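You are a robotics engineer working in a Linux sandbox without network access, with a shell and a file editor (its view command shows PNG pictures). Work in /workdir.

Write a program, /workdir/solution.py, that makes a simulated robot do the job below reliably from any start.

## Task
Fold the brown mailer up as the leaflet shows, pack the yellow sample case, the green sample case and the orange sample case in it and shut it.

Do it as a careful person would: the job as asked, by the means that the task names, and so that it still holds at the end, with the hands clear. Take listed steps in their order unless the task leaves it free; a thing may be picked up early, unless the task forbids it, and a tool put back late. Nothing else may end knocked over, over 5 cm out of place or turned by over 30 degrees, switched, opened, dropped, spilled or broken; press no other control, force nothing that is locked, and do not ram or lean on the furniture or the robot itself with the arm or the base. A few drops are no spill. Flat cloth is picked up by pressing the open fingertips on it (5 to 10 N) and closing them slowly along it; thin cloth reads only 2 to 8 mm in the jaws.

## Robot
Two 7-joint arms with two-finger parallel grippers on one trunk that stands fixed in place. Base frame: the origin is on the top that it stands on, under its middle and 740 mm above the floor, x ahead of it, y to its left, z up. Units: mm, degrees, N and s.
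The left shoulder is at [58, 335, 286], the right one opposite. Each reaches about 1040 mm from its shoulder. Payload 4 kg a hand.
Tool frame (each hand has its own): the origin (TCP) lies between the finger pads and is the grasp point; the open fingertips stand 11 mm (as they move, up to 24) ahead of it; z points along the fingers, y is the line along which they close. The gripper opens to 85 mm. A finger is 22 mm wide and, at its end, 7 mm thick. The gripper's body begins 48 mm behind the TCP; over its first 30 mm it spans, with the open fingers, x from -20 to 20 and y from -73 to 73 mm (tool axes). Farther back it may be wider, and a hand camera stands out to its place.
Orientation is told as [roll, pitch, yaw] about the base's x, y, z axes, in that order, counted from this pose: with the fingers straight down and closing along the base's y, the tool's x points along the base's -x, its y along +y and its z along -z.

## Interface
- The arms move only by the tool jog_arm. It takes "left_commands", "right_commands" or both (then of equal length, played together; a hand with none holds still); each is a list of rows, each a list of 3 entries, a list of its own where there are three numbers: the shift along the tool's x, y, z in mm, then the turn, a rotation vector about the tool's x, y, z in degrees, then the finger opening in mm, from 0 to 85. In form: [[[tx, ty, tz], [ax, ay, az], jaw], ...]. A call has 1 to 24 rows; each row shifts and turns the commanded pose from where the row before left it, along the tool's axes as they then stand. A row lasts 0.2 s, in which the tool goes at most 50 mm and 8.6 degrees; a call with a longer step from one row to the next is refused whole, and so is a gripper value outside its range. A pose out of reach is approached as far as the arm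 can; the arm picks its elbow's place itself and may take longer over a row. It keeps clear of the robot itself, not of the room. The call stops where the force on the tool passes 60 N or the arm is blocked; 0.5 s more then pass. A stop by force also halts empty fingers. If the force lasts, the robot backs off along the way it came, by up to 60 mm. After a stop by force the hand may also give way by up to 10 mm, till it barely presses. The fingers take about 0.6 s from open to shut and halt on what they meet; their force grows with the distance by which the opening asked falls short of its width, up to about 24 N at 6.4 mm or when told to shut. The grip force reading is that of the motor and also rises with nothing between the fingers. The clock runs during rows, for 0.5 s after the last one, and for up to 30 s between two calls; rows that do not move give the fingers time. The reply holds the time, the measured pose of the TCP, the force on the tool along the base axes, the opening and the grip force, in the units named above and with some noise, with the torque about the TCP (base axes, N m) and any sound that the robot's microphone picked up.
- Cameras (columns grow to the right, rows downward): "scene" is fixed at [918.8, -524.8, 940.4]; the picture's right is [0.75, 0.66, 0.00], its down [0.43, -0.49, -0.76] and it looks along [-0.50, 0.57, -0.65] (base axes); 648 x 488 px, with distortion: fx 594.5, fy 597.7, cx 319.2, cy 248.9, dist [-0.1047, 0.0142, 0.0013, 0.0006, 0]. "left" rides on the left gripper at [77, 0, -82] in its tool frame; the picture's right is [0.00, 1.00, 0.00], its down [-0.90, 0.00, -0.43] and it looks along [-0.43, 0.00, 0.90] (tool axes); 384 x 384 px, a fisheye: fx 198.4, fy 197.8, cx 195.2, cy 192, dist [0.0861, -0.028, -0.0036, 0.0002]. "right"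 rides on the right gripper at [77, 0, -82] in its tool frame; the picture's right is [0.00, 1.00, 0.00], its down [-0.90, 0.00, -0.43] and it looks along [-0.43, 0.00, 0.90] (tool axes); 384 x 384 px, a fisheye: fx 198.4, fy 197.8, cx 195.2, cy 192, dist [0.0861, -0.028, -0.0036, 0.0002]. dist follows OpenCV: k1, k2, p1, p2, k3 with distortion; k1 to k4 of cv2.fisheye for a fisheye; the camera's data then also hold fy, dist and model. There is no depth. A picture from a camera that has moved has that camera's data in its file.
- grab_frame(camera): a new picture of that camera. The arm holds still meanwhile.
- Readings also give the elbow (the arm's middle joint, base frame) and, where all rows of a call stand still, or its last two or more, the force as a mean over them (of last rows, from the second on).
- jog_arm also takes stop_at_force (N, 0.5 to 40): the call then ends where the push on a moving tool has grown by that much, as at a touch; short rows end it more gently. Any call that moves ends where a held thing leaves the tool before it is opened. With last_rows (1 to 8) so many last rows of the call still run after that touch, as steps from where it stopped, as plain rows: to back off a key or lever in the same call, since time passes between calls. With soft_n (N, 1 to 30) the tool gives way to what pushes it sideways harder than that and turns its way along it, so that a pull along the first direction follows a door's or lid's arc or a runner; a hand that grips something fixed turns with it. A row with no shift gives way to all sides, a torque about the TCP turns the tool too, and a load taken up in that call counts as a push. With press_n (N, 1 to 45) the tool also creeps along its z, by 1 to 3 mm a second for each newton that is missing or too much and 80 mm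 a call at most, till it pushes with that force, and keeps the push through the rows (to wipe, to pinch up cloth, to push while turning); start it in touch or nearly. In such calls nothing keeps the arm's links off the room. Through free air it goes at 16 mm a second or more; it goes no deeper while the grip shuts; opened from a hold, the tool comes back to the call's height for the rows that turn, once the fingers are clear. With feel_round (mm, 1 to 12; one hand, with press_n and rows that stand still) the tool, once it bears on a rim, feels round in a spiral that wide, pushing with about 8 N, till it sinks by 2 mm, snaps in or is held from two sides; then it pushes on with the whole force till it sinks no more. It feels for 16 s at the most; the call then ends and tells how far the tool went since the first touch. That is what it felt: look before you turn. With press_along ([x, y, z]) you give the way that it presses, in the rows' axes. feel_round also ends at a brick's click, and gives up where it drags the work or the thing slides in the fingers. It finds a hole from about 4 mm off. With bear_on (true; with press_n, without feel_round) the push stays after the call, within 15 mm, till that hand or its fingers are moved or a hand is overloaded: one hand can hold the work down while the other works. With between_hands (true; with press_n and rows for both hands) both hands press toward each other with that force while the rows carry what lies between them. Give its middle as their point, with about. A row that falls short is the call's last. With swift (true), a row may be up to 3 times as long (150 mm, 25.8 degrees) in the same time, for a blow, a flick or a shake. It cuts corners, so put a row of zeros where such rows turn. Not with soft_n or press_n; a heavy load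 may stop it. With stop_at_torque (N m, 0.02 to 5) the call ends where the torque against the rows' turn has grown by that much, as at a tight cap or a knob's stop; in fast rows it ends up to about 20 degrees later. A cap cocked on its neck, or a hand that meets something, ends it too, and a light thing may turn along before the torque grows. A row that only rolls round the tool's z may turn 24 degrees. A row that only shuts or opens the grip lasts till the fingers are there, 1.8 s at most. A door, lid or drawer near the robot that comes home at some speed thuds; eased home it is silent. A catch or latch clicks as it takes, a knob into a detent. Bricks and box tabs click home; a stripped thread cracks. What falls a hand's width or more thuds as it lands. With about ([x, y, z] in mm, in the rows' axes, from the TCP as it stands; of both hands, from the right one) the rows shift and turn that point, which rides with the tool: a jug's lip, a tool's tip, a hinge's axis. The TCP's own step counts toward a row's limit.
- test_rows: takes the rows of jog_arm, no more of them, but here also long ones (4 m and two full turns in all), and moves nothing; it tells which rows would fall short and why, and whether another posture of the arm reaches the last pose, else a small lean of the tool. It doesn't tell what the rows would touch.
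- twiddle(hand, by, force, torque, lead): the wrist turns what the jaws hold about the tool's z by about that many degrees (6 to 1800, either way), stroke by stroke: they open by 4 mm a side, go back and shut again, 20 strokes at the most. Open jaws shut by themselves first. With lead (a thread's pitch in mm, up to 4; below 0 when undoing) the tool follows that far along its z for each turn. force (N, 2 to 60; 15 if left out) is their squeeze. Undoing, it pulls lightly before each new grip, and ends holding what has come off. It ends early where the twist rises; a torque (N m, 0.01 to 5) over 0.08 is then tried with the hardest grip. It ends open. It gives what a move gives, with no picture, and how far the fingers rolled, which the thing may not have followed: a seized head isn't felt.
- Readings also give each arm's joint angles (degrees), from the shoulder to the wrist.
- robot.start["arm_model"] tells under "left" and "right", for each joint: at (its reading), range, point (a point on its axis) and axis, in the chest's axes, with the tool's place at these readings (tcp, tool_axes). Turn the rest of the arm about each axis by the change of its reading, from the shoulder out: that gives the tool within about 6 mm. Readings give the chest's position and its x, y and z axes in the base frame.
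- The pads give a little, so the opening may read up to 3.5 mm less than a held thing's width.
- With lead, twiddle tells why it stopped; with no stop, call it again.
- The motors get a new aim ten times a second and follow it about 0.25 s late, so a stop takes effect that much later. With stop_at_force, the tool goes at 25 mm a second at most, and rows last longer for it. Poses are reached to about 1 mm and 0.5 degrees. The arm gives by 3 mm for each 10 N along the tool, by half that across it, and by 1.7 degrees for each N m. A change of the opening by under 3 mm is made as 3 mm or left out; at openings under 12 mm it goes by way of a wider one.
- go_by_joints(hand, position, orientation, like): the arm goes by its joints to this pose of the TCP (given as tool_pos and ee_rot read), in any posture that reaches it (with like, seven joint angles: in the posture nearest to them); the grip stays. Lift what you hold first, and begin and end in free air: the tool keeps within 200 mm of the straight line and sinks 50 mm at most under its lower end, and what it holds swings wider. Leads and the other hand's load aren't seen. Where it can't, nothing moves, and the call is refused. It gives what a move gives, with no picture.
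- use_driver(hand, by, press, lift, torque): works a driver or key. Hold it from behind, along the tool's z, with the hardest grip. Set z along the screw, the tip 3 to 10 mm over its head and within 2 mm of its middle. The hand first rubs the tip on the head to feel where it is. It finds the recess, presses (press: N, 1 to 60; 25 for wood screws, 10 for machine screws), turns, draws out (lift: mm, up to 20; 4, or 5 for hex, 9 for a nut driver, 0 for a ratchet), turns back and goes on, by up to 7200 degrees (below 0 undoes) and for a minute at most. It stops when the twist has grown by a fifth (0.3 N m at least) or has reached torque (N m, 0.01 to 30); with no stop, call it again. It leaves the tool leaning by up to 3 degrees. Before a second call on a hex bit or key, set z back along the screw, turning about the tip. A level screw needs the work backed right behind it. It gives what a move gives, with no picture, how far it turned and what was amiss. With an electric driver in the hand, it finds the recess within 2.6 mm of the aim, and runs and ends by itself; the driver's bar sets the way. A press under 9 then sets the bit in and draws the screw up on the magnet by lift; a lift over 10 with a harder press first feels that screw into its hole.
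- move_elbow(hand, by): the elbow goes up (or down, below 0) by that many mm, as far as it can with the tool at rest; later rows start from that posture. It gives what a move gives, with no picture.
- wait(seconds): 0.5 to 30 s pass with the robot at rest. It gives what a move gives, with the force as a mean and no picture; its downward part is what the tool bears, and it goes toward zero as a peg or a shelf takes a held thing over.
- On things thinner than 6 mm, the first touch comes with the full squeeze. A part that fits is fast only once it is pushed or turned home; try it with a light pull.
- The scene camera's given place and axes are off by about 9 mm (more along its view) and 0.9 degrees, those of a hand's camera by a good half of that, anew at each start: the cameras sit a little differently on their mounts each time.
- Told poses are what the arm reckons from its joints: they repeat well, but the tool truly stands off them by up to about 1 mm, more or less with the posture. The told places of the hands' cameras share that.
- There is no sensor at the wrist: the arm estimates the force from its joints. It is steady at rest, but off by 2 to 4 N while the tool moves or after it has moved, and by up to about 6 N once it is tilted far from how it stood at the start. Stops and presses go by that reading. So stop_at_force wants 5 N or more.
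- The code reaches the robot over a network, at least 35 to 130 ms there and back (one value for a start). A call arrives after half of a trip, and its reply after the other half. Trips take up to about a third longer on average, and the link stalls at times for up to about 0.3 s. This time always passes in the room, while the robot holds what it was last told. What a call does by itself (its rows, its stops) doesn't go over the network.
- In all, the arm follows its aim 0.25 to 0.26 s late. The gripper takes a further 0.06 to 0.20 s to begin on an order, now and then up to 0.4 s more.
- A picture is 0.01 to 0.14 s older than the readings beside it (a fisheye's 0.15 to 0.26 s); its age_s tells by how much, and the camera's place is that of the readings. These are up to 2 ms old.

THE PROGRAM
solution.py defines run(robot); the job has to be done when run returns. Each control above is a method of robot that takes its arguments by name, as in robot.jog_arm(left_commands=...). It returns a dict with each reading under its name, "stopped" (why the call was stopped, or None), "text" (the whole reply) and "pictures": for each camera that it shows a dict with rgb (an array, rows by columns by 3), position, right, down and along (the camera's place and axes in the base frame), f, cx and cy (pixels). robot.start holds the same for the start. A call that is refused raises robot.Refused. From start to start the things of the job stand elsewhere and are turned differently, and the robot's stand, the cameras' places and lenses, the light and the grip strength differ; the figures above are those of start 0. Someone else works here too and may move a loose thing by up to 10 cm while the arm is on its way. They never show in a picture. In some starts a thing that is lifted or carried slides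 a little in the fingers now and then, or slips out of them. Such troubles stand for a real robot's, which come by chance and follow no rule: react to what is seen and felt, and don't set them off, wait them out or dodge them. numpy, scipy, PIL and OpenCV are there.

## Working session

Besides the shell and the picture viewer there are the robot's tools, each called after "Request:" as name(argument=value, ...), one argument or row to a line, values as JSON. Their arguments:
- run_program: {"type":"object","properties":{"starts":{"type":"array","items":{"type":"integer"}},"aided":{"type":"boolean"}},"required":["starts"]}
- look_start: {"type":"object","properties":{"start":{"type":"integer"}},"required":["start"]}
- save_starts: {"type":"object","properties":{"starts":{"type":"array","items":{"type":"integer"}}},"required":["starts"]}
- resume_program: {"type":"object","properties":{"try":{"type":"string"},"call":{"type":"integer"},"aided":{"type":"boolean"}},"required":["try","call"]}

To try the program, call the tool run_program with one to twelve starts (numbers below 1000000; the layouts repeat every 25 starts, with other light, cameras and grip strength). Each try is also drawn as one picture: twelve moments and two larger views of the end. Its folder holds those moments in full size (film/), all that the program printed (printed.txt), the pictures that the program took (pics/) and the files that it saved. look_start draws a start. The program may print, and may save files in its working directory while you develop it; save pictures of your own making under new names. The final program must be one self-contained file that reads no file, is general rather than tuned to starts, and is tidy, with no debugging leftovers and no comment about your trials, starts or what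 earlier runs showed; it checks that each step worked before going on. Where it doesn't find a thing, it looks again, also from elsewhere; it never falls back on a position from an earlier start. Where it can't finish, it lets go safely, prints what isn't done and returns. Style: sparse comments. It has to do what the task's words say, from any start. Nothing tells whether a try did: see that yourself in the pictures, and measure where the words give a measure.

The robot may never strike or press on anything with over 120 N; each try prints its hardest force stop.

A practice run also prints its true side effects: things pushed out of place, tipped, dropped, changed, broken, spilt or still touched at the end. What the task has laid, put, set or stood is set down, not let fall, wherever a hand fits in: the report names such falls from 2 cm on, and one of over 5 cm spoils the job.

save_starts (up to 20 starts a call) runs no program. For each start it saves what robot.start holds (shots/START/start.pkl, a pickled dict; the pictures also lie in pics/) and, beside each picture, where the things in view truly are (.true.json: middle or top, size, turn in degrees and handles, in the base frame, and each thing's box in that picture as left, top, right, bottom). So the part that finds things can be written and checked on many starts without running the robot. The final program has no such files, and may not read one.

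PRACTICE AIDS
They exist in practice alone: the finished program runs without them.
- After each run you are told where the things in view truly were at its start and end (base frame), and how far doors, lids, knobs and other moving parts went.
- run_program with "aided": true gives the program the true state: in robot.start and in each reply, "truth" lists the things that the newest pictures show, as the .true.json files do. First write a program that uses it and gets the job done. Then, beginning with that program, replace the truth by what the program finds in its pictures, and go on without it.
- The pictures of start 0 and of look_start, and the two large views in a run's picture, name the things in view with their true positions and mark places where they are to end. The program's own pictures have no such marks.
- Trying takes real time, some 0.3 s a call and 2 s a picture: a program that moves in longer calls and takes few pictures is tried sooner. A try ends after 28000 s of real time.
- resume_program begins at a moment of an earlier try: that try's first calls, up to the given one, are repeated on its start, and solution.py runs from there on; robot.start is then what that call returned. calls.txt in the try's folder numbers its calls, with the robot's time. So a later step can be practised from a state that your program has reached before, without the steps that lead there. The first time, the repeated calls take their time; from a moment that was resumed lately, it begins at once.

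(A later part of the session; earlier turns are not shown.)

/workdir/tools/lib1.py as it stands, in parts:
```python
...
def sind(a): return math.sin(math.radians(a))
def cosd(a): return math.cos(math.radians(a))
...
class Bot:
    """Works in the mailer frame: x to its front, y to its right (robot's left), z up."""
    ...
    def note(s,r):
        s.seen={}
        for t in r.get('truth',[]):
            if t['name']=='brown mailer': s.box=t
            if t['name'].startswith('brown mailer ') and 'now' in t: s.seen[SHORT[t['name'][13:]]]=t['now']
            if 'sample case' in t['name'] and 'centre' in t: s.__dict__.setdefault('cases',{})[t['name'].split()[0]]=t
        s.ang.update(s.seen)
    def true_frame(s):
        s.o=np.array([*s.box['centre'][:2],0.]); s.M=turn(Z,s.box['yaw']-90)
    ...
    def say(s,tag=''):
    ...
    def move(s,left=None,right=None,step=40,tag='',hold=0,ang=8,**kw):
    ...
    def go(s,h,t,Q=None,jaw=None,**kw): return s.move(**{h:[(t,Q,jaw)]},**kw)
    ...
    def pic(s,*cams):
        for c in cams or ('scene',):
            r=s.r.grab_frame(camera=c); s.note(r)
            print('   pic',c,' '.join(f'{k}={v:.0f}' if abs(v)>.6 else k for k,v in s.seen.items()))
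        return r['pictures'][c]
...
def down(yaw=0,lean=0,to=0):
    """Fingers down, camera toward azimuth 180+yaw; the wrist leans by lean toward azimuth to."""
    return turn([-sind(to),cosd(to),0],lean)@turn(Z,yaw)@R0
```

Request:
run_program(
  starts=[18],
  aided=true,
)

```text
start 18: the program ran to its end; ended at 48 s after 28 calls; force stops 0; side effects: mailer is still touched; picture: runs/013_start18/film.png
truly, at the start (base frame, mm): brown mailer middle [260.0, 45.0, 2.0], turned 92.0 degrees; yellow sample case middle [319.0, -342.0, 9.0], turned -31.0 degrees; brown mailer inside top [256.0, 45.0, 3.0], turned 92.0 degrees; green sample case middle [45.0, -206.0, 9.0], turned 39.0 degrees; orange sample case middle [326.0, 329.0, 9.0], turned -90.0 degrees; brown mailer right front ear middle [340.0, 167.0, 2.0], turned to -0.0 degrees (shut 90.0, open 0.0); brown mailer front wall middle [345.0, 48.0, 2.0], turned to 0.0 degrees (shut 90.0, open 0.0); brown mailer right outer wall middle [255.0, 175.0, 2.0], turned to -0.0 degrees (shut 90.0, open 0.0); brown mailer right wall top middle [254.0, 209.0, 2.0], turned to 0.0 degrees (shut 90.0, open 0.0); brown mailer right inner wall middle [253.0, 244.0, 2.0], turned to 0.0 degrees (shut 90.0, open 0.0); brown mailer left front ear middle [349.0, -71.0, 2.0], turned to -0.0 degrees (shut 90.0, open 0.0); brown mailer right back ear middle [172.0, 160.0, 2.0], turned to 0.0 degrees (shut 90.0, open 0.0); brown mailer back wall middle [175.0, 41.0, 2.0], turned to -0.0 degrees (shut 90.0, open 0.0); brown mailer left outer wall middle [265.0, -85.0, 2.0], turned to -0.0 degrees (shut 90.0, open 0.0); red cord reel middle [260.0, -425.0, 15.0], turned 90.0 degrees; brown mailer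 left inner wall middle [268.0, -154.0, 2.0], turned to 0.0 degrees (shut 90.0, open 0.0)
truly, at the end (base frame, mm): brown mailer middle [259.0, 45.0, 2.0], turned 92.0 degrees; yellow sample case middle [319.0, -342.0, 9.0], turned -31.0 degrees; brown mailer inside top [255.0, 45.0, 3.0], turned 92.0 degrees; green sample case middle [45.0, -206.0, 9.0], turned 39.0 degrees; orange sample case middle [326.0, 329.0, 9.0], turned -90.0 degrees; brown mailer back wall middle [173.0, 42.0, 2.0], turned to 0.0 degrees (shut 90.0, open 0.0); brown mailer front wall middle [344.0, 47.0, 2.0], turned to 0.2 degrees (shut 90.0, open 0.0); brown mailer left front ear middle [346.0, -72.0, 2.0], turned to 0.0 degrees (shut 90.0, open 0.0); brown mailer right outer wall middle [255.0, 175.0, 2.0], turned to 0.2 degrees (shut 90.0, open 0.0); brown mailer left outer wall middle [263.0, -85.0, 2.0], turned to 0.0 degrees (shut 90.0, open 0.0); brown mailer right back ear middle [172.0, 161.0, 2.0], turned to 0.0 degrees (shut 90.0, open 0.0); brown mailer left back ear middle [178.0, -76.0, 2.0], turned to 0.0 degrees (shut 90.0, open 0.0); brown mailer lid middle [90.0, 40.0, 2.0], turned to -0.0 degrees (shut 90.0, open 0.0); brown mailer right front ear middle [340.0, 166.0, 2.0], turned to 0.0 degrees (shut 90.0, open 0.0); brown mailer right wall top middle [254.0, 209.0, 2.0], turned to -0.0 degrees (shut 90.0, open 0.0); brown mailer left wall top middle [264.0, -120.0, 2.0], turned to -0.0 degrees (shut 90.0, open 0.0)
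truly, parts that move: brown mailer right front ear turns from 90 (shut) to 0 (open) degrees: -0 at the start, -0 to -0 on the way, 0 at the end; brown mailer front wall turns from 90 (shut) to 0 (open) degrees: 0 at the start, 0 to 1.1 on the way, 0.2 at the end; brown mailer right outer wall turns from 90 (shut) to 0 (open) degrees: -0 at the start, -0 to 0.2 on the way, 0.2 at the end; brown mailer right wall top turns from 90 (shut) to 0 (open) degrees: 0 at the start, 0 to 0 on the way, -0 at the end; brown mailer right inner wall turns from 90 (shut) to 0 (open) degrees: 0 at the start, 0 to 0 on the way, 0 at the end; brown mailer left front ear turns from 90 (shut) to 0 (open) degrees: -0 at the start, -0 to -0 on the way, 0 at the end; brown mailer right back ear turns from 90 (shut) to 0 (open) degrees: 0 at the start, 0 to 0 on the way, 0 at the end; brown mailer back wall turns from 90 (shut) to 0 (open) degrees: -0 at the start, -0 to -0 on the way, 0 at the end
7s  L (24.6 -0.7 7.5) F(-2.8 -1.4 11.7) g81 |  | (0 0 2) 92 0
13s 5 R (133.6 -29.3 4.8) F(0.4 1.0 -0.8) g0 | F=1 | (0 0 2) 92 0
15s 9 R (134.1 -30.1 8.9) F(1.4 0.4 -0.3) g0 |  | (0 0 2) 92 0
17s 13 R (134.3 -30.1 13.1) F(0.0 0.7 -0.6) g0 |  | (0 0 2) 92 0
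20s  R (95.5 -30.2 44.3) F(0.1 -0.4 0.0) g0 |  | (-1 0 2) 92 0
22s  R (124.6 -29.9 44.4) F(-0.4 0.9 -0.2) g0 |  | (-1 0 2) 92 0
26s  R (79.4 -29.7 45.2) F(0.3 1.3 -1.7) g0 |  | (-1 0 2) 92 0
28s  R (65.1 -30.1 44.6) F(0.7 1.1 -0.8) g0 |  | (-1 0 2) 92 0
29s  R (74.2 -29.5 44.5) F(0.2 1.2 -1.2) g0 |  | (-1 0 2) 92 0
31s  R (99.4 -30.0 44.7) F(-0.3 1.1 -1.6) g0 |  | (-1 0 2) 92 0
33s . (again) L (25.5 0.2 14.7) F(-0.3 -1.2 1.6) g80 |  | (-1 0 2) 92 0
35s  L (-9.8 -0.1 7.6) F(-2.2 -1.4 12.4) g81 |  | (-1 0 2) 92 0
38s  R (54.7 -29.9 45.1) F(0.8 1.0 -0.8) g0 |  | (-1 0 2) 92 0
39s  R (44.7 -30.3 44.6) F(0.5 0.7 -1.0) g0 |  | (-1 0 2) 92 0
40s  R (59.6 -30.5 45.1) F(-0.0 0.6 -0.3) g0 |  | (-1 0 2) 92 0
43s  R (89.3 -30.0 44.2) F(0.5 1.4 -0.7) g0 |  | (-1 0 2) 92 0
48s  R (89.3 -30.0 44.4) F(0.4 1.4 -0.8) g0 |  | (-1 0 2) 92 0
```

```bash
cd /workdir; cat tools/lib1.py > solution.py; cat >> solution.py <<'E'
def run(robot):
    b=Bot(robot); b.true_frame(); r=-30
    b.move(left=[([-20,20,200],down(0,32,180),80)],right=[([128,-200,200],down(-90,0,0),0)],tag='.')
    b.move(left=[([25,-20,15],None)],tag='.'); b.go('left',[25,-20,3],step=3,hold=1)
    b.go('right',[135,r,60],down(-180,0,0),tag='.')
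    b.go('right',[135,r,6],tag='.')
    for lift in (4,7,11):
        b.go('right',[135,r,-0.5],step=6,tag='.')
        b.go('right',[125,r,-0.5],step=6)
        b.go('right',[125,r,lift],step=15,tag=lift)
        b.go('right',[135,r,lift],step=15,tag='off')
    b.go('right',[135,r,0.5],step=6,tag='.')
    b.move(right=[([126,r,0.5],)]+[([54+11+61*cosd(a),r,60*sind(a)-8],) for a in (20,30,40,50,60)],step=15)
    b.go('right',[125,r,45],step=5,hold=3)
E
```

```text
(no output)
```

Request:
run_program(
  starts=[18],
  aided=true,
)

```text
start 18: the program ran to its end; ended at 26 s after 20 calls; force stops 0; side effects: mailer is still touched; picture: runs/014_start18/film.png
truly, at the start (base frame, mm): brown mailer middle [260.0, 45.0, 2.0], turned 92.0 degrees; yellow sample case middle [319.0, -342.0, 9.0], turned -31.0 degrees; brown mailer inside top [256.0, 45.0, 3.0], turned 92.0 degrees; green sample case middle [45.0, -206.0, 9.0], turned 39.0 degrees; orange sample case middle [326.0, 329.0, 9.0], turned -90.0 degrees; brown mailer right front ear middle [340.0, 167.0, 2.0], turned to -0.0 degrees (shut 90.0, open 0.0); brown mailer front wall middle [345.0, 48.0, 2.0], turned to 0.0 degrees (shut 90.0, open 0.0); brown mailer right outer wall middle [255.0, 175.0, 2.0], turned to -0.0 degrees (shut 90.0, open 0.0); brown mailer right wall top middle [254.0, 209.0, 2.0], turned to 0.0 degrees (shut 90.0, open 0.0); brown mailer right inner wall middle [253.0, 244.0, 2.0], turned to 0.0 degrees (shut 90.0, open 0.0); brown mailer left front ear middle [349.0, -71.0, 2.0], turned to -0.0 degrees (shut 90.0, open 0.0); brown mailer right back ear middle [172.0, 160.0, 2.0], turned to 0.0 degrees (shut 90.0, open 0.0); brown mailer back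 wall middle [175.0, 41.0, 2.0], turned to -0.0 degrees (shut 90.0, open 0.0); brown mailer left outer wall middle [265.0, -85.0, 2.0], turned to -0.0 degrees (shut 90.0, open 0.0); red cord reel middle [260.0, -425.0, 15.0], turned 90.0 degrees; brown mailer left inner wall middle [268.0, -154.0, 2.0], turned to 0.0 degrees (shut 90.0, open 0.0)
truly, at the end (base frame, mm): brown mailer middle [258.0, 44.0, 2.0], turned 92.0 degrees; yellow sample case middle [319.0, -342.0, 9.0], turned -31.0 degrees; brown mailer inside top [254.0, 44.0, 3.0], turned 92.0 degrees; green sample case middle [45.0, -206.0, 9.0], turned 39.0 degrees; orange sample case middle [326.0, 329.0, 9.0], turned -90.0 degrees; brown mailer front wall middle [343.0, 47.0, 2.0], turned to 0.0 degrees (shut 90.0, open 0.0); brown mailer back wall middle [173.0, 42.0, 2.0], turned to 0.0 degrees (shut 90.0, open 0.0); brown mailer left outer wall middle [262.0, -86.0, 2.0], turned to 0.1 degrees (shut 90.0, open 0.0); brown mailer left front ear middle [346.0, -72.0, 2.0], turned to 0.0 degrees (shut 90.0, open 0.0); brown mailer left back ear middle [178.0, -77.0, 2.0], turned to 0.0 degrees (shut 90.0, open 0.0); brown mailer left wall top middle [264.0, -120.0, 2.0], turned to -0.0 degrees (shut 90.0, open 0.0); brown mailer right outer wall middle [254.0, 174.0, 2.0], turned to 0.3 degrees (shut 90.0, open 0.0); brown mailer right front ear middle [339.0, 166.0, 2.0], turned to 0.0 degrees (shut 90.0, open 0.0); brown mailer right back ear middle [170.0, 160.0, 2.0], turned to 0.0 degrees (shut 90.0, open 0.0); brown mailer left inner wall middle [265.0, -155.0, 2.0], turned to -0.0 degrees (shut 90.0, open 0.0); brown mailer right wall top middle [253.0, 209.0, 2.0], turned to -0.0 degrees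 (shut 90.0, open 0.0)
truly, parts that move: brown mailer right front ear turns from 90 (shut) to 0 (open) degrees: -0 at the start, -0 to -0 on the way, 0 at the end; brown mailer front wall turns from 90 (shut) to 0 (open) degrees: 0 at the start, 0 to 6.5 on the way, 0 at the end; brown mailer right outer wall turns from 90 (shut) to 0 (open) degrees: -0 at the start, -0 to 0.3 on the way, 0.3 at the end; brown mailer right wall top turns from 90 (shut) to 0 (open) degrees: 0 at the start, 0 to 0 on the way, -0 at the end; brown mailer right inner wall turns from 90 (shut) to 0 (open) degrees: 0 at the start, 0 to 0 on the way, 0 at the end; brown mailer left front ear turns from 90 (shut) to 0 (open) degrees: -0 at the start, -0 to -0 on the way, 0 at the end; brown mailer right back ear turns from 90 (shut) to 0 (open) degrees: 0 at the start, 0 to 0 on the way, 0 at the end; brown mailer back wall turns from 90 (shut) to 0 (open) degrees: -0 at the start, -0 to -0 on the way, 0 at the end
7s  L (25.5 -20.6 7.1) F(-0.1 -2.5 11.9) g81 |  | (0 0 2) 92 0
13s  R (128.4 -29.5 0.1) F(6.2 0.3 0.6) g0 |  | (0 0 2) 92 0
14s 4 R (127.4 -29.8 3.3) F(5.7 1.3 -1.4) g0 | F=3 | (-1 -1 2) 92 0
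14s off R (134.5 -30.1 3.7) F(0.8 0.8 -0.4) g0 | F=1 | (-1 -1 2) 92 0
16s  R (127.2 -29.6 0.1) F(4.9 0.4 1.0) g0 | F=1 | (-1 -1 2) 92 0
17s 7 R (126.8 -29.8 5.8) F(4.3 0.7 -1.9) g0 | F=6 | (-1 -1 2) 92 0
18s off R (133.7 -29.6 7.0) F(0.3 0.7 -0.2) g0 |  | (-1 -1 2) 92 0
20s  R (127.3 -29.8 -0.0) F(4.7 0.1 1.6) g0 |  | (-1 -1 2) 92 0
21s 11 R (124.0 -30.2 10.3) F(0.9 0.9 0.7) g0 |  | (-1 -1 2) 92 0
21s off R (134.0 -29.6 10.4) F(0.3 1.0 -0.2) g0 |  | (-1 -1 2) 92 0
24s  R (95.0 -29.8 44.2) F(1.5 0.5 -1.0) g0 |  | (-2 -1 2) 92 0
26s  R (124.0 -29.9 44.3) F(0.3 1.2 -1.1) g0 |  | (-2 -1 2) 92 0
```

```bash
cd /workdir; cat tools/lib1.py > solution.py; cat >> solution.py <<'E'
def run(robot):
    b=Bot(robot); b.true_frame(); r=-30
    b.move(left=[([-20,20,200],down(0,32,180),80)],right=[([128,-200,200],down(-90,0,0),0)],tag='.')
    b.move(left=[([25,0,15],None)],tag='.'); b.go('left',[25,0,5],step=3,hold=1)
    b.go('left',[85,0,5],step=8); b.go('left',[85,0,2.5],step=8)
    b.true_frame()
    b.go('right',[150,r,60],down(-180,30,0),tag='.')
    b.go('right',[150,r,-20],tag='.')
    b.go('right',[110,r,-30],step=10)
    for z in (-10,0,-20,10,-20,20,-20):
        b.go('right',[110,r,z],step=10,hold=3,tag=z)
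    b.go('right',[110,r,0],step=10,tag='.')
    for x,z in ((100,20),(130,20),(100,20),(85,30),(130,30),(85,30),(70,35),(130,35),(62,40),(120,40)):
        b.go('right',[x,r,z],step=10,hold=3)
    b.go('left',[25,0,15],tag='.'); b.go('left',[-10,0,15],tag='.');  b.go('left',[-10,0,3],step=3)
    for x in (50,100,40,100):
        b.go('right',[x,r,45],hold=2,step=8)
    b.last=robot.wait(seconds=10); b.note(b.last); b.say()
    b.pic('scene','right')
E
```

```text
(no output)
```

Request:
run_program(
  starts=[18],
  aided=true,
)

```text
start 18: the program ran to its end; ended at 72 s after 37 calls; force stops 0; side effects: mailer is still touched; picture: runs/015_start18/film.png
truly, at the start (base frame, mm): brown mailer middle [260.0, 45.0, 2.0], turned 92.0 degrees; yellow sample case middle [319.0, -342.0, 9.0], turned -31.0 degrees; brown mailer inside top [256.0, 45.0, 3.0], turned 92.0 degrees; green sample case middle [45.0, -206.0, 9.0], turned 39.0 degrees; orange sample case middle [326.0, 329.0, 9.0], turned -90.0 degrees; brown mailer right front ear middle [340.0, 167.0, 2.0], turned to -0.0 degrees (shut 90.0, open 0.0); brown mailer front wall middle [345.0, 48.0, 2.0], turned to 0.0 degrees (shut 90.0, open 0.0); brown mailer right outer wall middle [255.0, 175.0, 2.0], turned to -0.0 degrees (shut 90.0, open 0.0); brown mailer right wall top middle [254.0, 209.0, 2.0], turned to 0.0 degrees (shut 90.0, open 0.0); brown mailer right inner wall middle [253.0, 244.0, 2.0], turned to 0.0 degrees (shut 90.0, open 0.0); brown mailer left front ear middle [349.0, -71.0, 2.0], turned to -0.0 degrees (shut 90.0, open 0.0); brown mailer right back ear middle [172.0, 160.0, 2.0], turned to 0.0 degrees (shut 90.0, open 0.0); brown mailer back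 wall middle [175.0, 41.0, 2.0], turned to -0.0 degrees (shut 90.0, open 0.0); brown mailer left outer wall middle [265.0, -85.0, 2.0], turned to -0.0 degrees (shut 90.0, open 0.0); red cord reel middle [260.0, -425.0, 15.0], turned 90.0 degrees; brown mailer left inner wall middle [268.0, -154.0, 2.0], turned to 0.0 degrees (shut 90.0, open 0.0)
truly, at the end (base frame, mm): brown mailer middle [305.0, 46.0, 2.0], turned 92.0 degrees; yellow sample case middle [319.0, -342.0, 9.0], turned -31.0 degrees; brown mailer inside top [301.0, 46.0, 3.0], turned 92.0 degrees; green sample case middle [45.0, -206.0, 9.0], turned 39.0 degrees; orange sample case middle [326.0, 329.0, 9.0], turned -90.0 degrees; brown mailer front wall middle [389.0, 49.0, 9.0], turned to 13.3 degrees (shut 90.0, open 0.0); brown mailer back wall middle [219.0, 44.0, 2.0], turned to 0.0 degrees (shut 90.0, open 0.0); brown mailer left front ear middle [392.0, -70.0, 8.0], turned to 0.0 degrees (shut 90.0, open 0.0); brown mailer left outer wall middle [309.0, -84.0, 2.0], turned to 0.0 degrees (shut 90.0, open 0.0); brown mailer right outer wall middle [301.0, 176.0, 2.0], turned to 0.2 degrees (shut 90.0, open 0.0); brown mailer left back ear middle [224.0, -75.0, 2.0], turned to 0.0 degrees (shut 90.0, open 0.0); brown mailer right back ear middle [217.0, 162.0, 2.0], turned to 0.0 degrees (shut 90.0, open 0.0); brown mailer lid middle [135.0, 41.0, 2.0], turned to -0.0 degrees (shut 90.0, open 0.0); brown mailer right front ear middle [385.0, 167.0, 9.0], turned to 0.4 degrees (shut 90.0, open 0.0); brown mailer left wall top middle [310.0, -119.0, 2.0], turned to -0.0 degrees (shut 90.0, open 0.0); brown mailer right wall top middle [300.0, 211.0, 2.0], turned to -0.0 degrees (shut 90.0,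 open 0.0)
truly, parts that move: brown mailer right front ear turns from 90 (shut) to 0 (open) degrees: -0 at the start, -0 to 0.4 on the way, 0.4 at the end; brown mailer front wall turns from 90 (shut) to 0 (open) degrees: 0 at the start, 0 to 42.6 on the way, 13.3 at the end; brown mailer right outer wall turns from 90 (shut) to 0 (open) degrees: -0 at the start, -0 to 0.2 on the way, 0.2 at the end; brown mailer right wall top turns from 90 (shut) to 0 (open) degrees: 0 at the start, 0 to 0 on the way, -0 at the end; brown mailer right inner wall turns from 90 (shut) to 0 (open) degrees: 0 at the start, 0 to 0 on the way, -0 at the end; brown mailer left front ear turns from 90 (shut) to 0 (open) degrees: -0 at the start, -0 to -0 on the way, 0 at the end; brown mailer right back ear turns from 90 (shut) to 0 (open) degrees: 0 at the start, 0 to 0 on the way, 0 at the end; brown mailer back wall turns from 90 (shut) to 0 (open) degrees: -0 at the start, -0 to -0 on the way, 0 at the end
6s  L (25.0 0.1 7.7) F(-1.4 -1.1 9.7) g80 |  | (0 0 2) 92 0
8s  L (84.1 0.2 7.1) F(-5.3 -3.1 8.2) g81 |  | (45 -1 2) 92 0
9s  L (84.6 0.3 6.5) F(-4.6 -2.5 13.3) g81 |  | (46 -1 2) 92 0
15s  R (112.2 -30.1 -29.4) F(6.5 1.1 -0.1) g0 | F=1 | (0 0 2) 92 0
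16s -10 R (110.4 -30.6 -11.5) F(3.6 1.1 -4.9) g0 | F=16 | (0 0 2) 92 0
18s 0 R (110.1 -29.6 0.0) F(3.7 1.0 -4.4) g0 | F=23 | (0 0 2) 92 0
19s -20 R (110.7 -29.9 -18.7) F(3.6 1.5 -1.5) g0 | F=11 | (-1 0 2) 92 0
21s 10 R (110.3 -30.3 9.6) F(3.1 0.6 -3.4) g0 | F=28 | (-1 0 2) 92 0
23s -20 R (109.0 -29.9 -20.1) F(1.2 1.3 0.0) g0 | F=12 | (-1 0 2) 92 0
25s 20 R (110.0 -30.0 20.4) F(4.0 1.4 -4.3) g0 | F=34 | (-1 0 2) 92 0
27s -20 R (109.7 -30.5 -19.6) F(0.5 1.7 -1.7) g0 | F=14 | (-1 0 2) 92 0
30s  R (99.8 -30.0 19.7) F(3.6 1.5 -3.5) g0 | F=43 | (-1 0 2) 92 0
31s  R (129.4 -29.6 19.6) F(-0.1 1.4 -1.4) g0 | F=18 | (-1 0 2) 92 0
33s  R (99.6 -30.3 20.4) F(-0.1 1.2 -0.6) g0 | F=12 | (-1 0 2) 92 0
35s  R (85.3 -29.8 30.1) F(-0.5 0.9 -0.2) g0 | F=13 | (-1 0 2) 92 0
37s  R (129.7 -30.1 30.3) F(0.7 0.9 -0.3) g0 | F=13 | (-1 0 2) 92 0
39s  R (84.9 -30.1 30.5) F(1.1 1.0 -1.4) g0 | F=13 | (-1 0 2) 92 0
40s  R (69.8 -30.1 35.4) F(0.6 0.7 -0.8) g0 | F=13 | (-1 0 2) 92 0
43s  R (129.6 -30.4 34.8) F(0.5 1.7 -0.5) g0 | F=13 | (-1 0 2) 92 0
45s  R (62.2 -29.8 40.7) F(1.0 0.6 -0.6) g0 | F=13 | (-1 0 2) 92 0
48s  R (120.1 -30.5 39.9) F(-0.4 1.0 0.1) g0 | F=13 | (-1 0 2) 92 0
49s . (again) L (25.1 0.4 14.8) F(-1.1 -1.9 1.4) g79 | F=13 | (-1 0 2) 92 0
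51s  L (-9.7 -0.4 7.6) F(-2.2 -1.1 14.0) g80 | F=13 | (-1 0 2) 92 0
54s  R (50.1 -30.8 45.4) F(0.4 1.2 0.0) g0 | F=13 | (-1 0 2) 92 0
56s  R (100.1 -30.3 45.2) F(-0.3 1.7 -0.2) g0 | F=13 | (-1 0 2) 92 0
59s  R (40.5 -31.1 45.7) F(0.5 1.5 -0.7) g0 | F=13 | (-1 0 2) 92 0
62s  R (100.3 -31.0 44.7) F(-0.9 -0.2 -0.8) g0 | F=13 | (-1 0 2) 92 0
72s  R (100.3 -30.9 44.8) F(-1.1 -0.2 -0.9) g0 | F=13 | (-1 0 2) 92 0
   pic scene F=13 B lfe lo ro lbe rbe L rfe lt rt
   pic right F=13 B lfe lo ro lbe rbe L rfe lt rt
```

```bash
cd /workdir; cat tools/lib1.py > solution.py; cat >> solution.py <<'E'
def run(robot):
    b=Bot(robot); b.true_frame(); r=-30
    b.move(left=[([-20,20,200],down(0,32,180),80)],right=[([128,-200,200],down(-90,0,0),0)],tag='.')
    b.move(left=[([25,0,15],None)],tag='.'); b.go('left',[25,0,5],step=3,hold=1)
    b.go('left',[85,0,5],step=8)
    b.true_frame()
    b.go('left',[40,0,15],tag='.'); b.go('left',[15,0,15],tag='.');  b.go('left',[15,0,0],step=3)
    b.go('right',[150,r,60],down(-180,30,0),tag='.')
    b.go('right',[150,r,-20],tag='.')
    b.move(right=[([112,r,-28],),([110,r,0],),([100,r,20],)],step=10)
    def pt(a,d=50): return ([54+d*cosd(a)+1.5*sind(a)+9.5,r,1.5+d*sind(a)-1.5*cosd(a)-5.5],)
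    def arc(a0,a1): return [pt(a) for a in np.linspace(a0,a1,max(2,int(abs(a1-a0)/8)+1))]
    b.move(right=arc(50,60),hold=2)
    b.move(right=arc(60,20)[:3]+[([125,r,10],)],hold=2,step=10,tag='rel')
    b.move(right=[([110,r,0],),([100,r,20],)]+arc(50,90),hold=2,step=10)
    b.move(right=arc(90,50)+[([125,r,10],)],hold=2,step=10,tag='rel')
    b.move(right=[([100,r,20],)]+arc(50,90),hold=25,step=10)
    b.move(right=arc(90,50)+[([125,r,10],)],hold=2,step=10,tag='rel')
    b.go('left',[15,0,15],tag='.'); b.go('left',[-25,0,15],tag='.');  b.go('left',[-25,0,-2],step=3)
    for top in (105,120,135,150):
        b.move(right=[([100,r,20],)]+arc(50,top),hold=2,step=10,tag=top)
        b.move(right=arc(top,50)+[([125,r,10],)],hold=2,step=10,tag='rel')
    b.last=robot.wait(seconds=10); b.note(b.last); b.say()
    b.pic('scene','right')
E
```

```text
(no output)
```

Request:
run_program(
  starts=[18],
  aided=true,
)

```text
start 18: the program ran to its end; ended at 84 s after 32 calls; force stops 0; side effects: mailer is still touched; picture: runs/016_start18/film.png
truly, at the start (base frame, mm): brown mailer middle [260.0, 45.0, 2.0], turned 92.0 degrees; yellow sample case middle [319.0, -342.0, 9.0], turned -31.0 degrees; brown mailer inside top [256.0, 45.0, 3.0], turned 92.0 degrees; green sample case middle [45.0, -206.0, 9.0], turned 39.0 degrees; orange sample case middle [326.0, 329.0, 9.0], turned -90.0 degrees; brown mailer right front ear middle [340.0, 167.0, 2.0], turned to -0.0 degrees (shut 90.0, open 0.0); brown mailer front wall middle [345.0, 48.0, 2.0], turned to 0.0 degrees (shut 90.0, open 0.0); brown mailer right outer wall middle [255.0, 175.0, 2.0], turned to -0.0 degrees (shut 90.0, open 0.0); brown mailer right wall top middle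 [254.0, 209.0, 2.0], turned to 0.0 degrees (shut 90.0, open 0.0); brown mailer right inner wall middle [253.0, 244.0, 2.0], turned to 0.0 degrees (shut 90.0, open 0.0); brown mailer left front ear middle [349.0, -71.0, 2.0], turned to -0.0 degrees (shut 90.0, open 0.0); brown mailer right back ear middle [172.0, 160.0, 2.0], turned to 0.0 degrees (shut 90.0, open 0.0); brown mailer back wall middle [175.0, 41.0, 2.0], turned to -0.0 degrees (shut 90.0, open 0.0); brown mailer left outer wall middle [265.0, -85.0, 2.0], turned to -0.0 degrees (shut 90.0, open 0.0); red cord reel middle [260.0, -425.0, 15.0], turned 90.0 degrees; brown mailer left inner wall middle [268.0, -154.0, 2.0], turned to 0.0 degrees (shut 90.0, open 0.0)
truly, at the end (base frame, mm): brown mailer middle [304.0, 46.0, 2.0], turned 92.0 degrees; yellow sample case middle [319.0, -342.0, 9.0], turned -31.0 degrees; brown mailer inside top [300.0, 46.0, 3.0], turned 92.0 degrees; green sample case middle [45.0, -206.0, 9.0], turned 39.0 degrees; orange sample case middle [326.0, 329.0, 9.0], turned -90.0 degrees; brown mailer back wall middle [218.0, 43.0, 2.0], turned to 0.0 degrees (shut 90.0, open 0.0); brown mailer front wall middle [365.0, 47.0, 32.0], turned to 76.2 degrees (shut 90.0, open 0.0); brown mailer left front ear middle [369.0, -71.0, 31.0], turned to -2.6 degrees (shut 90.0, open 0.0); brown mailer left back ear middle [223.0, -75.0, 2.0], turned to 0.0 degrees (shut 90.0, open 0.0); brown mailer right back ear middle [217.0, 162.0, 2.0], turned to 0.0 degrees (shut 90.0, open 0.0); brown mailer left outer wall middle [308.0, -84.0, 2.0], turned to 0.0 degrees (shut 90.0, open 0.0); brown mailer right outer wall middle [301.0, 176.0, 2.0], turned to 0.0 degrees (shut 90.0, open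 0.0); brown mailer lid middle [135.0, 41.0, 2.0], turned to -0.0 degrees (shut 90.0, open 0.0); brown mailer right front ear middle [363.0, 166.0, 31.0], turned to -2.6 degrees (shut 90.0, open 0.0); brown mailer left wall top middle [309.0, -119.0, 2.0], turned to -0.0 degrees (shut 90.0, open 0.0); brown mailer right wall top middle [300.0, 211.0, 2.0], turned to -0.0 degrees (shut 90.0, open 0.0)
truly, parts that move: brown mailer right front ear turns from 90 (shut) to 0 (open) degrees: -0 at the start, -15.1 to -0 on the way, -2.6 at the end; brown mailer front wall turns from 90 (shut) to 0 (open) degrees: 0 at the start, 0 to 142.5 on the way, 76.2 at the end; brown mailer right outer wall turns from 90 (shut) to 0 (open) degrees: -0 at the start, -0 to 0.1 on the way, 0 at the end; brown mailer right wall top turns from 90 (shut) to 0 (open) degrees: 0 at the start, 0 to 0 on the way, -0 at the end; brown mailer right inner wall turns from 90 (shut) to 0 (open) degrees: 0 at the start, 0 to 0 on the way, -0 at the end; brown mailer left front ear turns from 90 (shut) to 0 (open) degrees: -0 at the start, -15.1 to -0 on the way, -2.6 at the end; brown mailer right back ear turns from 90 (shut) to 0 (open) degrees: 0 at the start, 0 to 0 on the way, 0 at the end; brown mailer back wall turns from 90 (shut) to 0 (open) degrees: -0 at the start, -0 to -0 on the way, 0 at the end
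6s  L (24.9 0.2 8.1) F(-1.5 -1.1 8.1) g80 |  | (0 0 2) 92 0
9s  L (84.0 0.4 7.4) F(-5.7 -3.3 9.4) g81 |  | (44 -1 2) 92 0
12s  L (15.4 -0.3 7.2) F(-2.0 -2.0 21.1) g81 |  | (0 0 2) 92 0
18s  R (99.9 -30.3 19.1) F(2.4 2.1 -4.0) g0 | F=43 | (0 0 2) 92 0
20s  R (90.3 -30.0 38.2) F(2.3 1.2 -4.2) g0 | F=60 | (0 0 2) 92 0
22s rel R (124.5 -30.3 9.6) F(-0.4 1.5 -0.6) g0 | F=28 | (0 0 2) 92 0
25s  R (66.2 -30.2 46.4) F(4.1 2.9 -3.3) g0 | F=89 | (0 0 2) 92 0
28s rel R (124.6 -30.4 9.4) F(0.2 1.4 -0.1) g0 | F=44 | (0 0 2) 92 0
36s  R (65.2 -30.1 46.3) F(3.3 1.2 -3.0) g0 | F=90 | (0 0 2) 92 0
39s rel R (124.7 -29.9 10.0) F(-0.0 1.5 -1.6) g0 | F=51 | (0 0 2) 92 0
41s . (again) L (14.9 -0.1 15.0) F(-1.0 -3.1 0.8) g79 | F=51 | (0 0 2) 92 0
43s  L (-24.7 -0.2 6.9) F(-3.3 -0.7 26.3) g82 | F=51 | (0 0 2) 92 0 !!left off 9 j[72.2, 44.0, -11.4, 135.1, 94.2, 40.0, 4.1]
46s 105 R (53.0 -30.4 45.6) F(4.6 1.1 -1.8) g0 | F=104 | (0 0 2) 92 0
50s rel R (124.7 -30.3 10.3) F(-0.2 1.4 -1.1) g0 | F=55 | (0 0 2) 92 0
53s 120 R (40.9 -30.1 41.4) F(3.0 0.8 0.5) g0 | F=118 | (0 0 2) 92 0
57s rel R (124.9 -30.4 11.0) F(-0.9 2.0 -0.5) g0 | F=61 | (0 0 2) 92 0
61s 135 R (29.9 -30.1 34.2) F(3.1 1.3 0.7) g0 | F=133 | (0 0 2) 92 0
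65s rel R (124.8 -30.3 10.5) F(0.3 2.0 0.1) g0 | F=69 | (0 0 2) 92 0
69s 150 R (23.7 -30.2 27.8) F(6.1 0.6 8.4) g0 | F=142 lfe=-15 rfe=-15 | (0 0 2) 92 0
74s rel R (124.9 -30.3 10.6) F(-0.1 2.5 0.3) g0 | F=76 lfe=-3 rfe=-3 | (0 0 2) 92 0
84s  R (124.9 -30.3 10.7) F(-0.3 2.6 0.3) g0 | F=76 lfe=-3 rfe=-3 | (0 0 2) 92 0
   pic scene B F=76 lfe=-3 lbe rbe lo ro L rfe=-3 lt rt
   pic right B F=76 lfe=-3 lbe rbe lo ro L rfe=-3 lt rt
```

```bash
cd /workdir; cat runs/016_start18/calls.txt | sed -n 10,20p; cat tools/lib1.py > solution.py; cat >> solution.py <<'E'
def run(robot):
    b=Bot(robot); b.true_frame(); r=-30
    b.cmd['left']=(b.cmd['left'][0]-[0,0,7],b.cmd['left'][1])
    def pt(a,d=50): return ([54+d*cosd(a)+1.5*sind(a)+9.5,r,1.5+d*sind(a)-1.5*cosd(a)-5.5],)
    def arc(a0,a1): return [pt(a) for a in np.linspace(a0,a1,max(2,int(abs(a1-a0)/8)+1))]
    def wait(t):
        b.last=robot.wait(seconds=t); b.note(b.last); b.say(f'wait {t}')
    for t in (0.5,0.5,10,20,30):
        b.move(right=[([100,r,20],)]+arc(50,90),step=10)
        wait(t)
        b.move(right=arc(90,50)+[([125,r,10],)],hold=2,step=10,tag='rel')
    wait(20)
    # reverse
    b.move(right=[([140,r,60],),([120,r,90],),([55,r,90],down(-180,10,0)),([55,r,50],)],tag='.')
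    for x in (65,75,85):
        b.go('right',[x,r,48],step=8,hold=1)
        b.go('right',[50,r,48],step=8,hold=1,tag='rel')
    wait(10)
E
```

```text
10 18.1 s jog_arm
11 19.5 s jog_arm
12 21.8 s jog_arm
13 25.2 s jog_arm
14 28.1 s jog_arm
15 33.5 s jog_arm
16 36.2 s jog_arm
17 39.2 s jog_arm
18 40.1 s jog_arm
19 40.9 s jog_arm
20 41.6 s jog_arm
```

Request:
resume_program(
  try="016_start18",
  call=14,
  aided=true,
)

```text
start 18: the program ran to its end; ended at 161 s after 24 calls; force stops 0; side effects: mailer is still touched; picture: runs/017_start18/film.png
truly, at the start (base frame, mm): brown mailer middle [260.0, 45.0, 2.0], turned 92.0 degrees; yellow sample case middle [319.0, -342.0, 9.0], turned -31.0 degrees; brown mailer inside top [256.0, 45.0, 3.0], turned 92.0 degrees; green sample case middle [45.0, -206.0, 9.0], turned 39.0 degrees; orange sample case middle [326.0, 329.0, 9.0], turned -90.0 degrees; brown mailer right front ear middle [340.0, 167.0, 2.0], turned to -0.0 degrees (shut 90.0, open 0.0); brown mailer front wall middle [345.0, 48.0, 2.0], turned to 0.0 degrees (shut 90.0, open 0.0); brown mailer right outer wall middle [255.0, 175.0, 2.0], turned to -0.0 degrees (shut 90.0, open 0.0); brown mailer right wall top middle [254.0, 209.0, 2.0], turned to 0.0 degrees (shut 90.0, open 0.0); brown mailer right inner wall middle [253.0, 244.0, 2.0], turned to 0.0 degrees (shut 90.0, open 0.0); brown mailer left front ear middle [349.0, -71.0, 2.0], turned to -0.0 degrees (shut 90.0, open 0.0); brown mailer right back ear middle [172.0, 160.0, 2.0], turned to 0.0 degrees (shut 90.0, open 0.0); brown mailer back wall middle [175.0, 41.0, 2.0], turned to -0.0 degrees (shut 90.0, open 0.0); brown mailer left outer wall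 middle [265.0, -85.0, 2.0], turned to -0.0 degrees (shut 90.0, open 0.0); red cord reel middle [260.0, -425.0, 15.0], turned 90.0 degrees; brown mailer left inner wall middle [268.0, -154.0, 2.0], turned to 0.0 degrees (shut 90.0, open 0.0)
truly, at the end (base frame, mm): brown mailer middle [304.0, 46.0, 2.0], turned 92.0 degrees; yellow sample case middle [319.0, -342.0, 9.0], turned -31.0 degrees; brown mailer inside top [300.0, 46.0, 3.0], turned 92.0 degrees; green sample case middle [45.0, -206.0, 9.0], turned 39.0 degrees; orange sample case middle [326.0, 329.0, 9.0], turned -90.0 degrees; brown mailer front wall middle [380.0, 48.0, 24.0], turned to 45.8 degrees (shut 90.0, open 0.0); brown mailer back wall middle [218.0, 43.0, 2.0], turned to 0.0 degrees (shut 90.0, open 0.0); brown mailer left front ear middle [382.0, -71.0, 23.0], turned to 0.0 degrees (shut 90.0, open 0.0); brown mailer right outer wall middle [300.0, 176.0, 2.0], turned to 0.0 degrees (shut 90.0, open 0.0); brown mailer left outer wall middle [307.0, -84.0, 2.0], turned to 0.0 degrees (shut 90.0, open 0.0); brown mailer right front ear middle [376.0, 166.0, 23.0], turned to 0.0 degrees (shut 90.0, open 0.0); brown mailer right back ear middle [217.0, 162.0, 2.0], turned to 0.0 degrees (shut 90.0, open 0.0); brown mailer left back ear middle [223.0, -75.0, 2.0], turned to 0.0 degrees (shut 90.0, open 0.0); brown mailer left wall top middle [308.0, -119.0, 2.0], turned to -0.0 degrees (shut 90.0, open 0.0); brown mailer right wall top middle [299.0, 210.0, 2.0], turned to -0.0 degrees (shut 90.0, open 0.0); brown mailer lid middle [134.0, 41.0, 2.0], turned to -0.0 degrees (shut 90.0, open 0.0)
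truly, parts that move: brown mailer right front ear turns from 90 (shut) to 0 (open) degrees: -0 at the start, -0 to -0 on the way, 0 at the end; brown mailer front wall turns from 90 (shut) to 0 (open) degrees: 0 at the start, 0 to 89.5 on the way, 45.8 at the end; brown mailer right outer wall turns from 90 (shut) to 0 (open) degrees: -0 at the start, -0 to 0.1 on the way, 0 at the end; brown mailer right wall top turns from 90 (shut) to 0 (open) degrees: 0 at the start, 0 to 0 on the way, -0 at the end; brown mailer right inner wall turns from 90 (shut) to 0 (open) degrees: 0 at the start, 0 to 0 on the way, -0 at the end; brown mailer left front ear turns from 90 (shut) to 0 (open) degrees: -0 at the start, -0 to -0 on the way, 0 at the end; brown mailer right back ear turns from 90 (shut) to 0 (open) degrees: 0 at the start, 0 to 0 on the way, 0 at the end; brown mailer back wall turns from 90 (shut) to 0 (open) degrees: -0 at the start, -0 to -0 on the way, 0 at the end
31s  R (65.8 -29.7 46.6) F(3.5 1.1 -3.4) g0 | F=89 | (0 0 2) 92 0
32s wait 0.5 R (65.6 -29.6 46.6) F(3.4 1.0 -3.2) g0 | F=89 | (0 0 2) 92 0
35s rel R (124.9 -29.3 10.3) F(-0.9 1.2 0.1) g0 | F=48 | (0 0 2) 92 0
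37s  R (66.1 -29.5 46.8) F(4.1 1.3 -1.8) g0 | F=89 | (0 0 2) 92 0
38s wait 0.5 R (65.9 -29.5 46.7) F(4.1 1.0 -1.4) g0 | F=89 | (0 0 2) 92 0
41s rel R (125.3 -29.7 10.5) F(-0.3 1.3 -0.1) g0 | F=49 | (0 0 2) 92 0
44s  R (65.6 -29.4 46.9) F(3.1 0.5 -1.2) g0 | F=90 | (0 0 2) 92 0
54s wait 10 R (65.5 -29.4 47.0) F(2.9 0.4 -0.9) g0 | F=90 | (0 0 2) 92 0
57s rel R (125.1 -29.0 10.9) F(-0.7 2.7 -1.1) g0 | F=52 | (0 0 2) 92 0
60s  R (65.4 -29.5 46.8) F(2.3 1.6 -1.2) g0 | F=90 | (0 0 2) 92 0
80s wait 20 R (65.3 -29.5 46.9) F(2.4 1.1 -1.2) g0 | F=90 | (0 0 2) 92 0
83s rel R (125.3 -29.6 10.4) F(-0.8 1.3 -0.8) g0 | F=52 | (0 0 2) 92 0
86s  R (65.2 -29.2 47.2) F(2.8 2.6 -1.2) g0 | F=90 | (0 0 2) 92 0
116s wait 30 R (65.5 -29.6 47.3) F(2.7 2.8 -0.6) g0 | F=89 | (0 0 2) 92 0
120s rel R (124.8 -29.8 11.3) F(0.4 1.1 -0.9) g0 | F=52 | (0 0 2) 92 0
140s wait 20 R (124.8 -29.8 11.4) F(0.2 1.1 -0.8) g0 | F=52 | (0 0 2) 92 0
143s  R (64.9 -29.1 48.3) F(0.4 0.9 0.2) g0 | F=52 | (0 0 2) 92 0
144s rel R (50.3 -29.0 48.7) F(0.3 0.6 -0.2) g0 | F=52 | (0 0 2) 92 0
146s  R (75.3 -29.7 48.3) F(-0.2 0.8 -1.1) g0 | F=52 | (0 0 2) 92 0
147s rel R (49.8 -28.9 49.4) F(0.7 -0.4 -1.0) g0 | F=52 | (0 0 2) 92 0
149s  R (85.1 -29.4 48.4) F(-0.0 1.7 -0.5) g0 | F=46 | (0 0 2) 92 0
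151s rel R (50.2 -29.2 49.4) F(-0.3 -0.1 -0.6) g0 | F=46 | (0 0 2) 92 0
162s wait 10 R (50.3 -29.4 49.2) F(-0.3 -0.0 -0.5) g0 | F=46 | (0 0 2) 92 0
```

```bash
cd /workdir; cat tools/lib1.py > solution.py; cat >> solution.py <<'E'
def run(robot):
    b=Bot(robot); b.true_frame(); r=-30
    b.cmd['left']=(b.cmd['left'][0]-[0,0,9],b.cmd['left'][1])
    def wait(t):
        b.last=robot.wait(seconds=t); b.note(b.last); b.say(f'wait {t}')
    b.move(right=[([140,r,60],),([120,r,90],),([45,r,90],down(-180,0,0)),([45,r,50],)],tag='.')
    def pt(a,d=52): return ([54+d*cosd(a)-1.5*sind(a)-11,r,1.5+d*sind(a)+1.5*cosd(a)],)
    def arc(a0,a1): return [pt(a) for a in np.linspace(a0,a1,max(2,int(abs(a1-a0)/8)+1))]
    for low in (68,58,45,25,5):
        b.move(right=arc(80,low),step=10,hold=5,tag=low)
        b.move(right=arc(low,85),step=10,hold=2,tag='rel')
    def pt(a,d=50): return ([54+d*cosd(a)+1.5*sind(a)+9.5,r,1.5+d*sind(a)-1.5*cosd(a)-5.5],)
    b.move(right=[([60,r,90],),([150,r,90],down(-180,30,0)),([140,r,-15],),([112,r,-20],),([110,r,0],),([100,r,20],)],tag='.')
    for top in (70,90,120):
        b.move(right=[([100,r,20],)]+arc(50,top),hold=10,step=10,tag=top)
        b.move(right=arc(top,50)+[([125,r,10],)],hold=2,step=10,tag='rel')
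E
```

```text
(no output)
```

Request:
resume_program(
  try="016_start18",
  call=29,
  aided=true,
)

```text
start 18: the program ran to its end; ended at 125 s after 18 calls; force stops 0; side effects: mailer is still touched; picture: runs/018_start18/film.png
truly, at the start (base frame, mm): brown mailer middle [260.0, 45.0, 2.0], turned 92.0 degrees; yellow sample case middle [319.0, -342.0, 9.0], turned -31.0 degrees; brown mailer inside top [256.0, 45.0, 3.0], turned 92.0 degrees; green sample case middle [45.0, -206.0, 9.0], turned 39.0 degrees; orange sample case middle [326.0, 329.0, 9.0], turned -90.0 degrees; brown mailer right front ear middle [340.0, 167.0, 2.0], turned to -0.0 degrees (shut 90.0, open 0.0); brown mailer front wall middle [345.0, 48.0, 2.0], turned to 0.0 degrees (shut 90.0, open 0.0); brown mailer right outer wall middle [255.0, 175.0, 2.0], turned to -0.0 degrees (shut 90.0, open 0.0); brown mailer right wall top middle [254.0, 209.0, 2.0], turned to 0.0 degrees (shut 90.0, open 0.0); brown mailer right inner wall middle [253.0, 244.0, 2.0], turned to 0.0 degrees (shut 90.0, open 0.0); brown mailer left front ear middle [349.0, -71.0, 2.0], turned to -0.0 degrees (shut 90.0, open 0.0); brown mailer right back ear middle [172.0, 160.0, 2.0], turned to 0.0 degrees (shut 90.0, open 0.0); brown mailer back wall middle [175.0, 41.0, 2.0], turned to -0.0 degrees (shut 90.0, open 0.0); brown mailer left outer wall middle [265.0, -85.0, 2.0], turned to -0.0 degrees (shut 90.0, open 0.0); red cord reel middle [260.0, -425.0, 15.0], turned 90.0 degrees; brown mailer left inner wall middle [268.0, -154.0, 2.0], turned to 0.0 degrees (shut 90.0, open 0.0)
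truly, at the end (base frame, mm): brown mailer middle [304.0, 46.0, 2.0], turned 92.0 degrees; yellow sample case middle [319.0, -342.0, 9.0], turned -31.0 degrees; brown mailer inside top [300.0, 46.0, 3.0], turned 92.0 degrees; green sample case middle [45.0, -206.0, 9.0], turned 39.0 degrees; orange sample case middle [326.0, 329.0, 9.0], turned -90.0 degrees; brown mailer back wall middle [219.0, 43.0, 2.0], turned to 0.0 degrees (shut 90.0, open 0.0); brown mailer front wall middle [376.0, 48.0, 27.0], turned to 56.1 degrees (shut 90.0, open 0.0); brown mailer left front ear middle [378.0, -71.0, 26.0], turned to -0.5 degrees (shut 90.0, open 0.0); brown mailer left back ear middle [223.0, -75.0, 2.0], turned to 0.0 degrees (shut 90.0, open 0.0); brown mailer right back ear middle [217.0, 162.0, 2.0], turned to 0.0 degrees (shut 90.0, open 0.0); brown mailer left outer wall middle [308.0, -84.0, 2.0], turned to 0.0 degrees (shut 90.0, open 0.0); brown mailer right outer wall middle [301.0, 176.0, 2.0], turned to 0.0 degrees (shut 90.0, open 0.0); brown mailer lid middle [135.0, 41.0, 2.0], turned to -0.0 degrees (shut 90.0, open 0.0); brown mailer right front ear middle [372.0, 166.0, 26.0], turned to -0.5 degrees (shut 90.0, open 0.0); brown mailer left wall top middle [309.0, -119.0, 2.0], turned to -0.0 degrees (shut 90.0, open 0.0); brown mailer right wall top middle [300.0, 210.0, 2.0], turned to -0.0 degrees (shut 90.0, open 0.0)
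truly, parts that move: brown mailer right front ear turns from 90 (shut) to 0 (open) degrees: -0 at the start, -15.1 to -0 on the way, -0.5 at the end; brown mailer front wall turns from 90 (shut) to 0 (open) degrees: 0 at the start, 0 to 142.5 on the way, 56.1 at the end; brown mailer right outer wall turns from 90 (shut) to 0 (open) degrees: -0 at the start, -0 to 0.1 on the way, 0 at the end; brown mailer right wall top turns from 90 (shut) to 0 (open) degrees: 0 at the start, 0 to 0 on the way, -0 at the end; brown mailer right inner wall turns from 90 (shut) to 0 (open) degrees: 0 at the start, 0 to 0 on the way, 0 at the end; brown mailer left front ear turns from 90 (shut) to 0 (open) degrees: -0 at the start, -15.1 to -0 on the way, -0.5 at the end; brown mailer right back ear turns from 90 (shut) to 0 (open) degrees: 0 at the start, 0 to 0 on the way, 0 at the end; brown mailer back wall turns from 90 (shut) to 0 (open) degrees: -0 at the start, -0 to -0 on the way, 0 at the end
78s 68 R (60.2 -29.7 50.3) F(-0.4 1.2 -0.3) g0 | F=69 lfe=-3 rfe=-3 | (0 0 2) 92 0
79s rel R (45.8 -29.6 53.9) F(-0.1 0.8 -1.0) g0 | F=69 lfe=-3 rfe=-3 | (0 0 2) 92 0
82s 58 R (68.9 -29.8 46.5) F(-0.5 0.8 -0.8) g0 | F=59 lfe=-3 rfe=-3 | (0 0 2) 92 0
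83s rel R (46.3 -30.0 54.0) F(-0.5 0.9 -0.8) g0 | F=60 lfe=-3 rfe=-3 | (0 0 2) 92 0
86s 45 R (78.5 -30.0 39.8) F(-2.1 1.3 -0.7) g0 | F=46 lfe=-2 rfe=-2 | (0 0 2) 92 0
88s rel R (45.6 -29.8 53.9) F(0.1 0.6 -0.9) g0 | F=60 lfe=-2 rfe=-2 | (0 0 2) 92 0
91s 25 R (89.1 -29.8 25.0) F(-0.7 0.3 0.1) g0 | F=26 lfe=-2 rfe=-2 | (0 0 2) 92 0
94s rel R (45.5 -29.9 53.4) F(0.9 0.8 -1.2) g0 | F=50 lfe=-2 rfe=-2 | (0 0 2) 92 0
97s 5 R (94.0 -29.8 8.2) F(-0.1 -0.0 1.3) g0 | F=6 | (0 0 2) 92 0
100s rel R (45.8 -30.1 53.7) F(-0.7 0.7 -0.7) g0 | F=30 | (0 0 2) 92 0
107s 70 R (82.0 -29.7 42.8) F(0.7 0.7 -1.4) g0 | F=70 | (0 0 2) 92 0
109s rel R (124.5 -30.2 10.6) F(0.1 1.0 -0.5) g0 | F=47 | (0 0 2) 92 0
114s 90 R (64.9 -29.8 46.5) F(1.7 1.5 -1.2) g0 | F=90 | (0 0 2) 92 0
116s rel R (124.2 -29.5 10.1) F(0.9 1.4 -0.9) g0 | F=47 | (0 0 2) 92 0
122s 120 R (40.0 -30.0 40.8) F(4.4 1.0 -0.3) g0 | F=120 | (0 0 2) 92 0
125s rel R (124.3 -29.6 10.1) F(-0.7 1.8 0.8) g0 | F=56 | (0 0 2) 92 0
```

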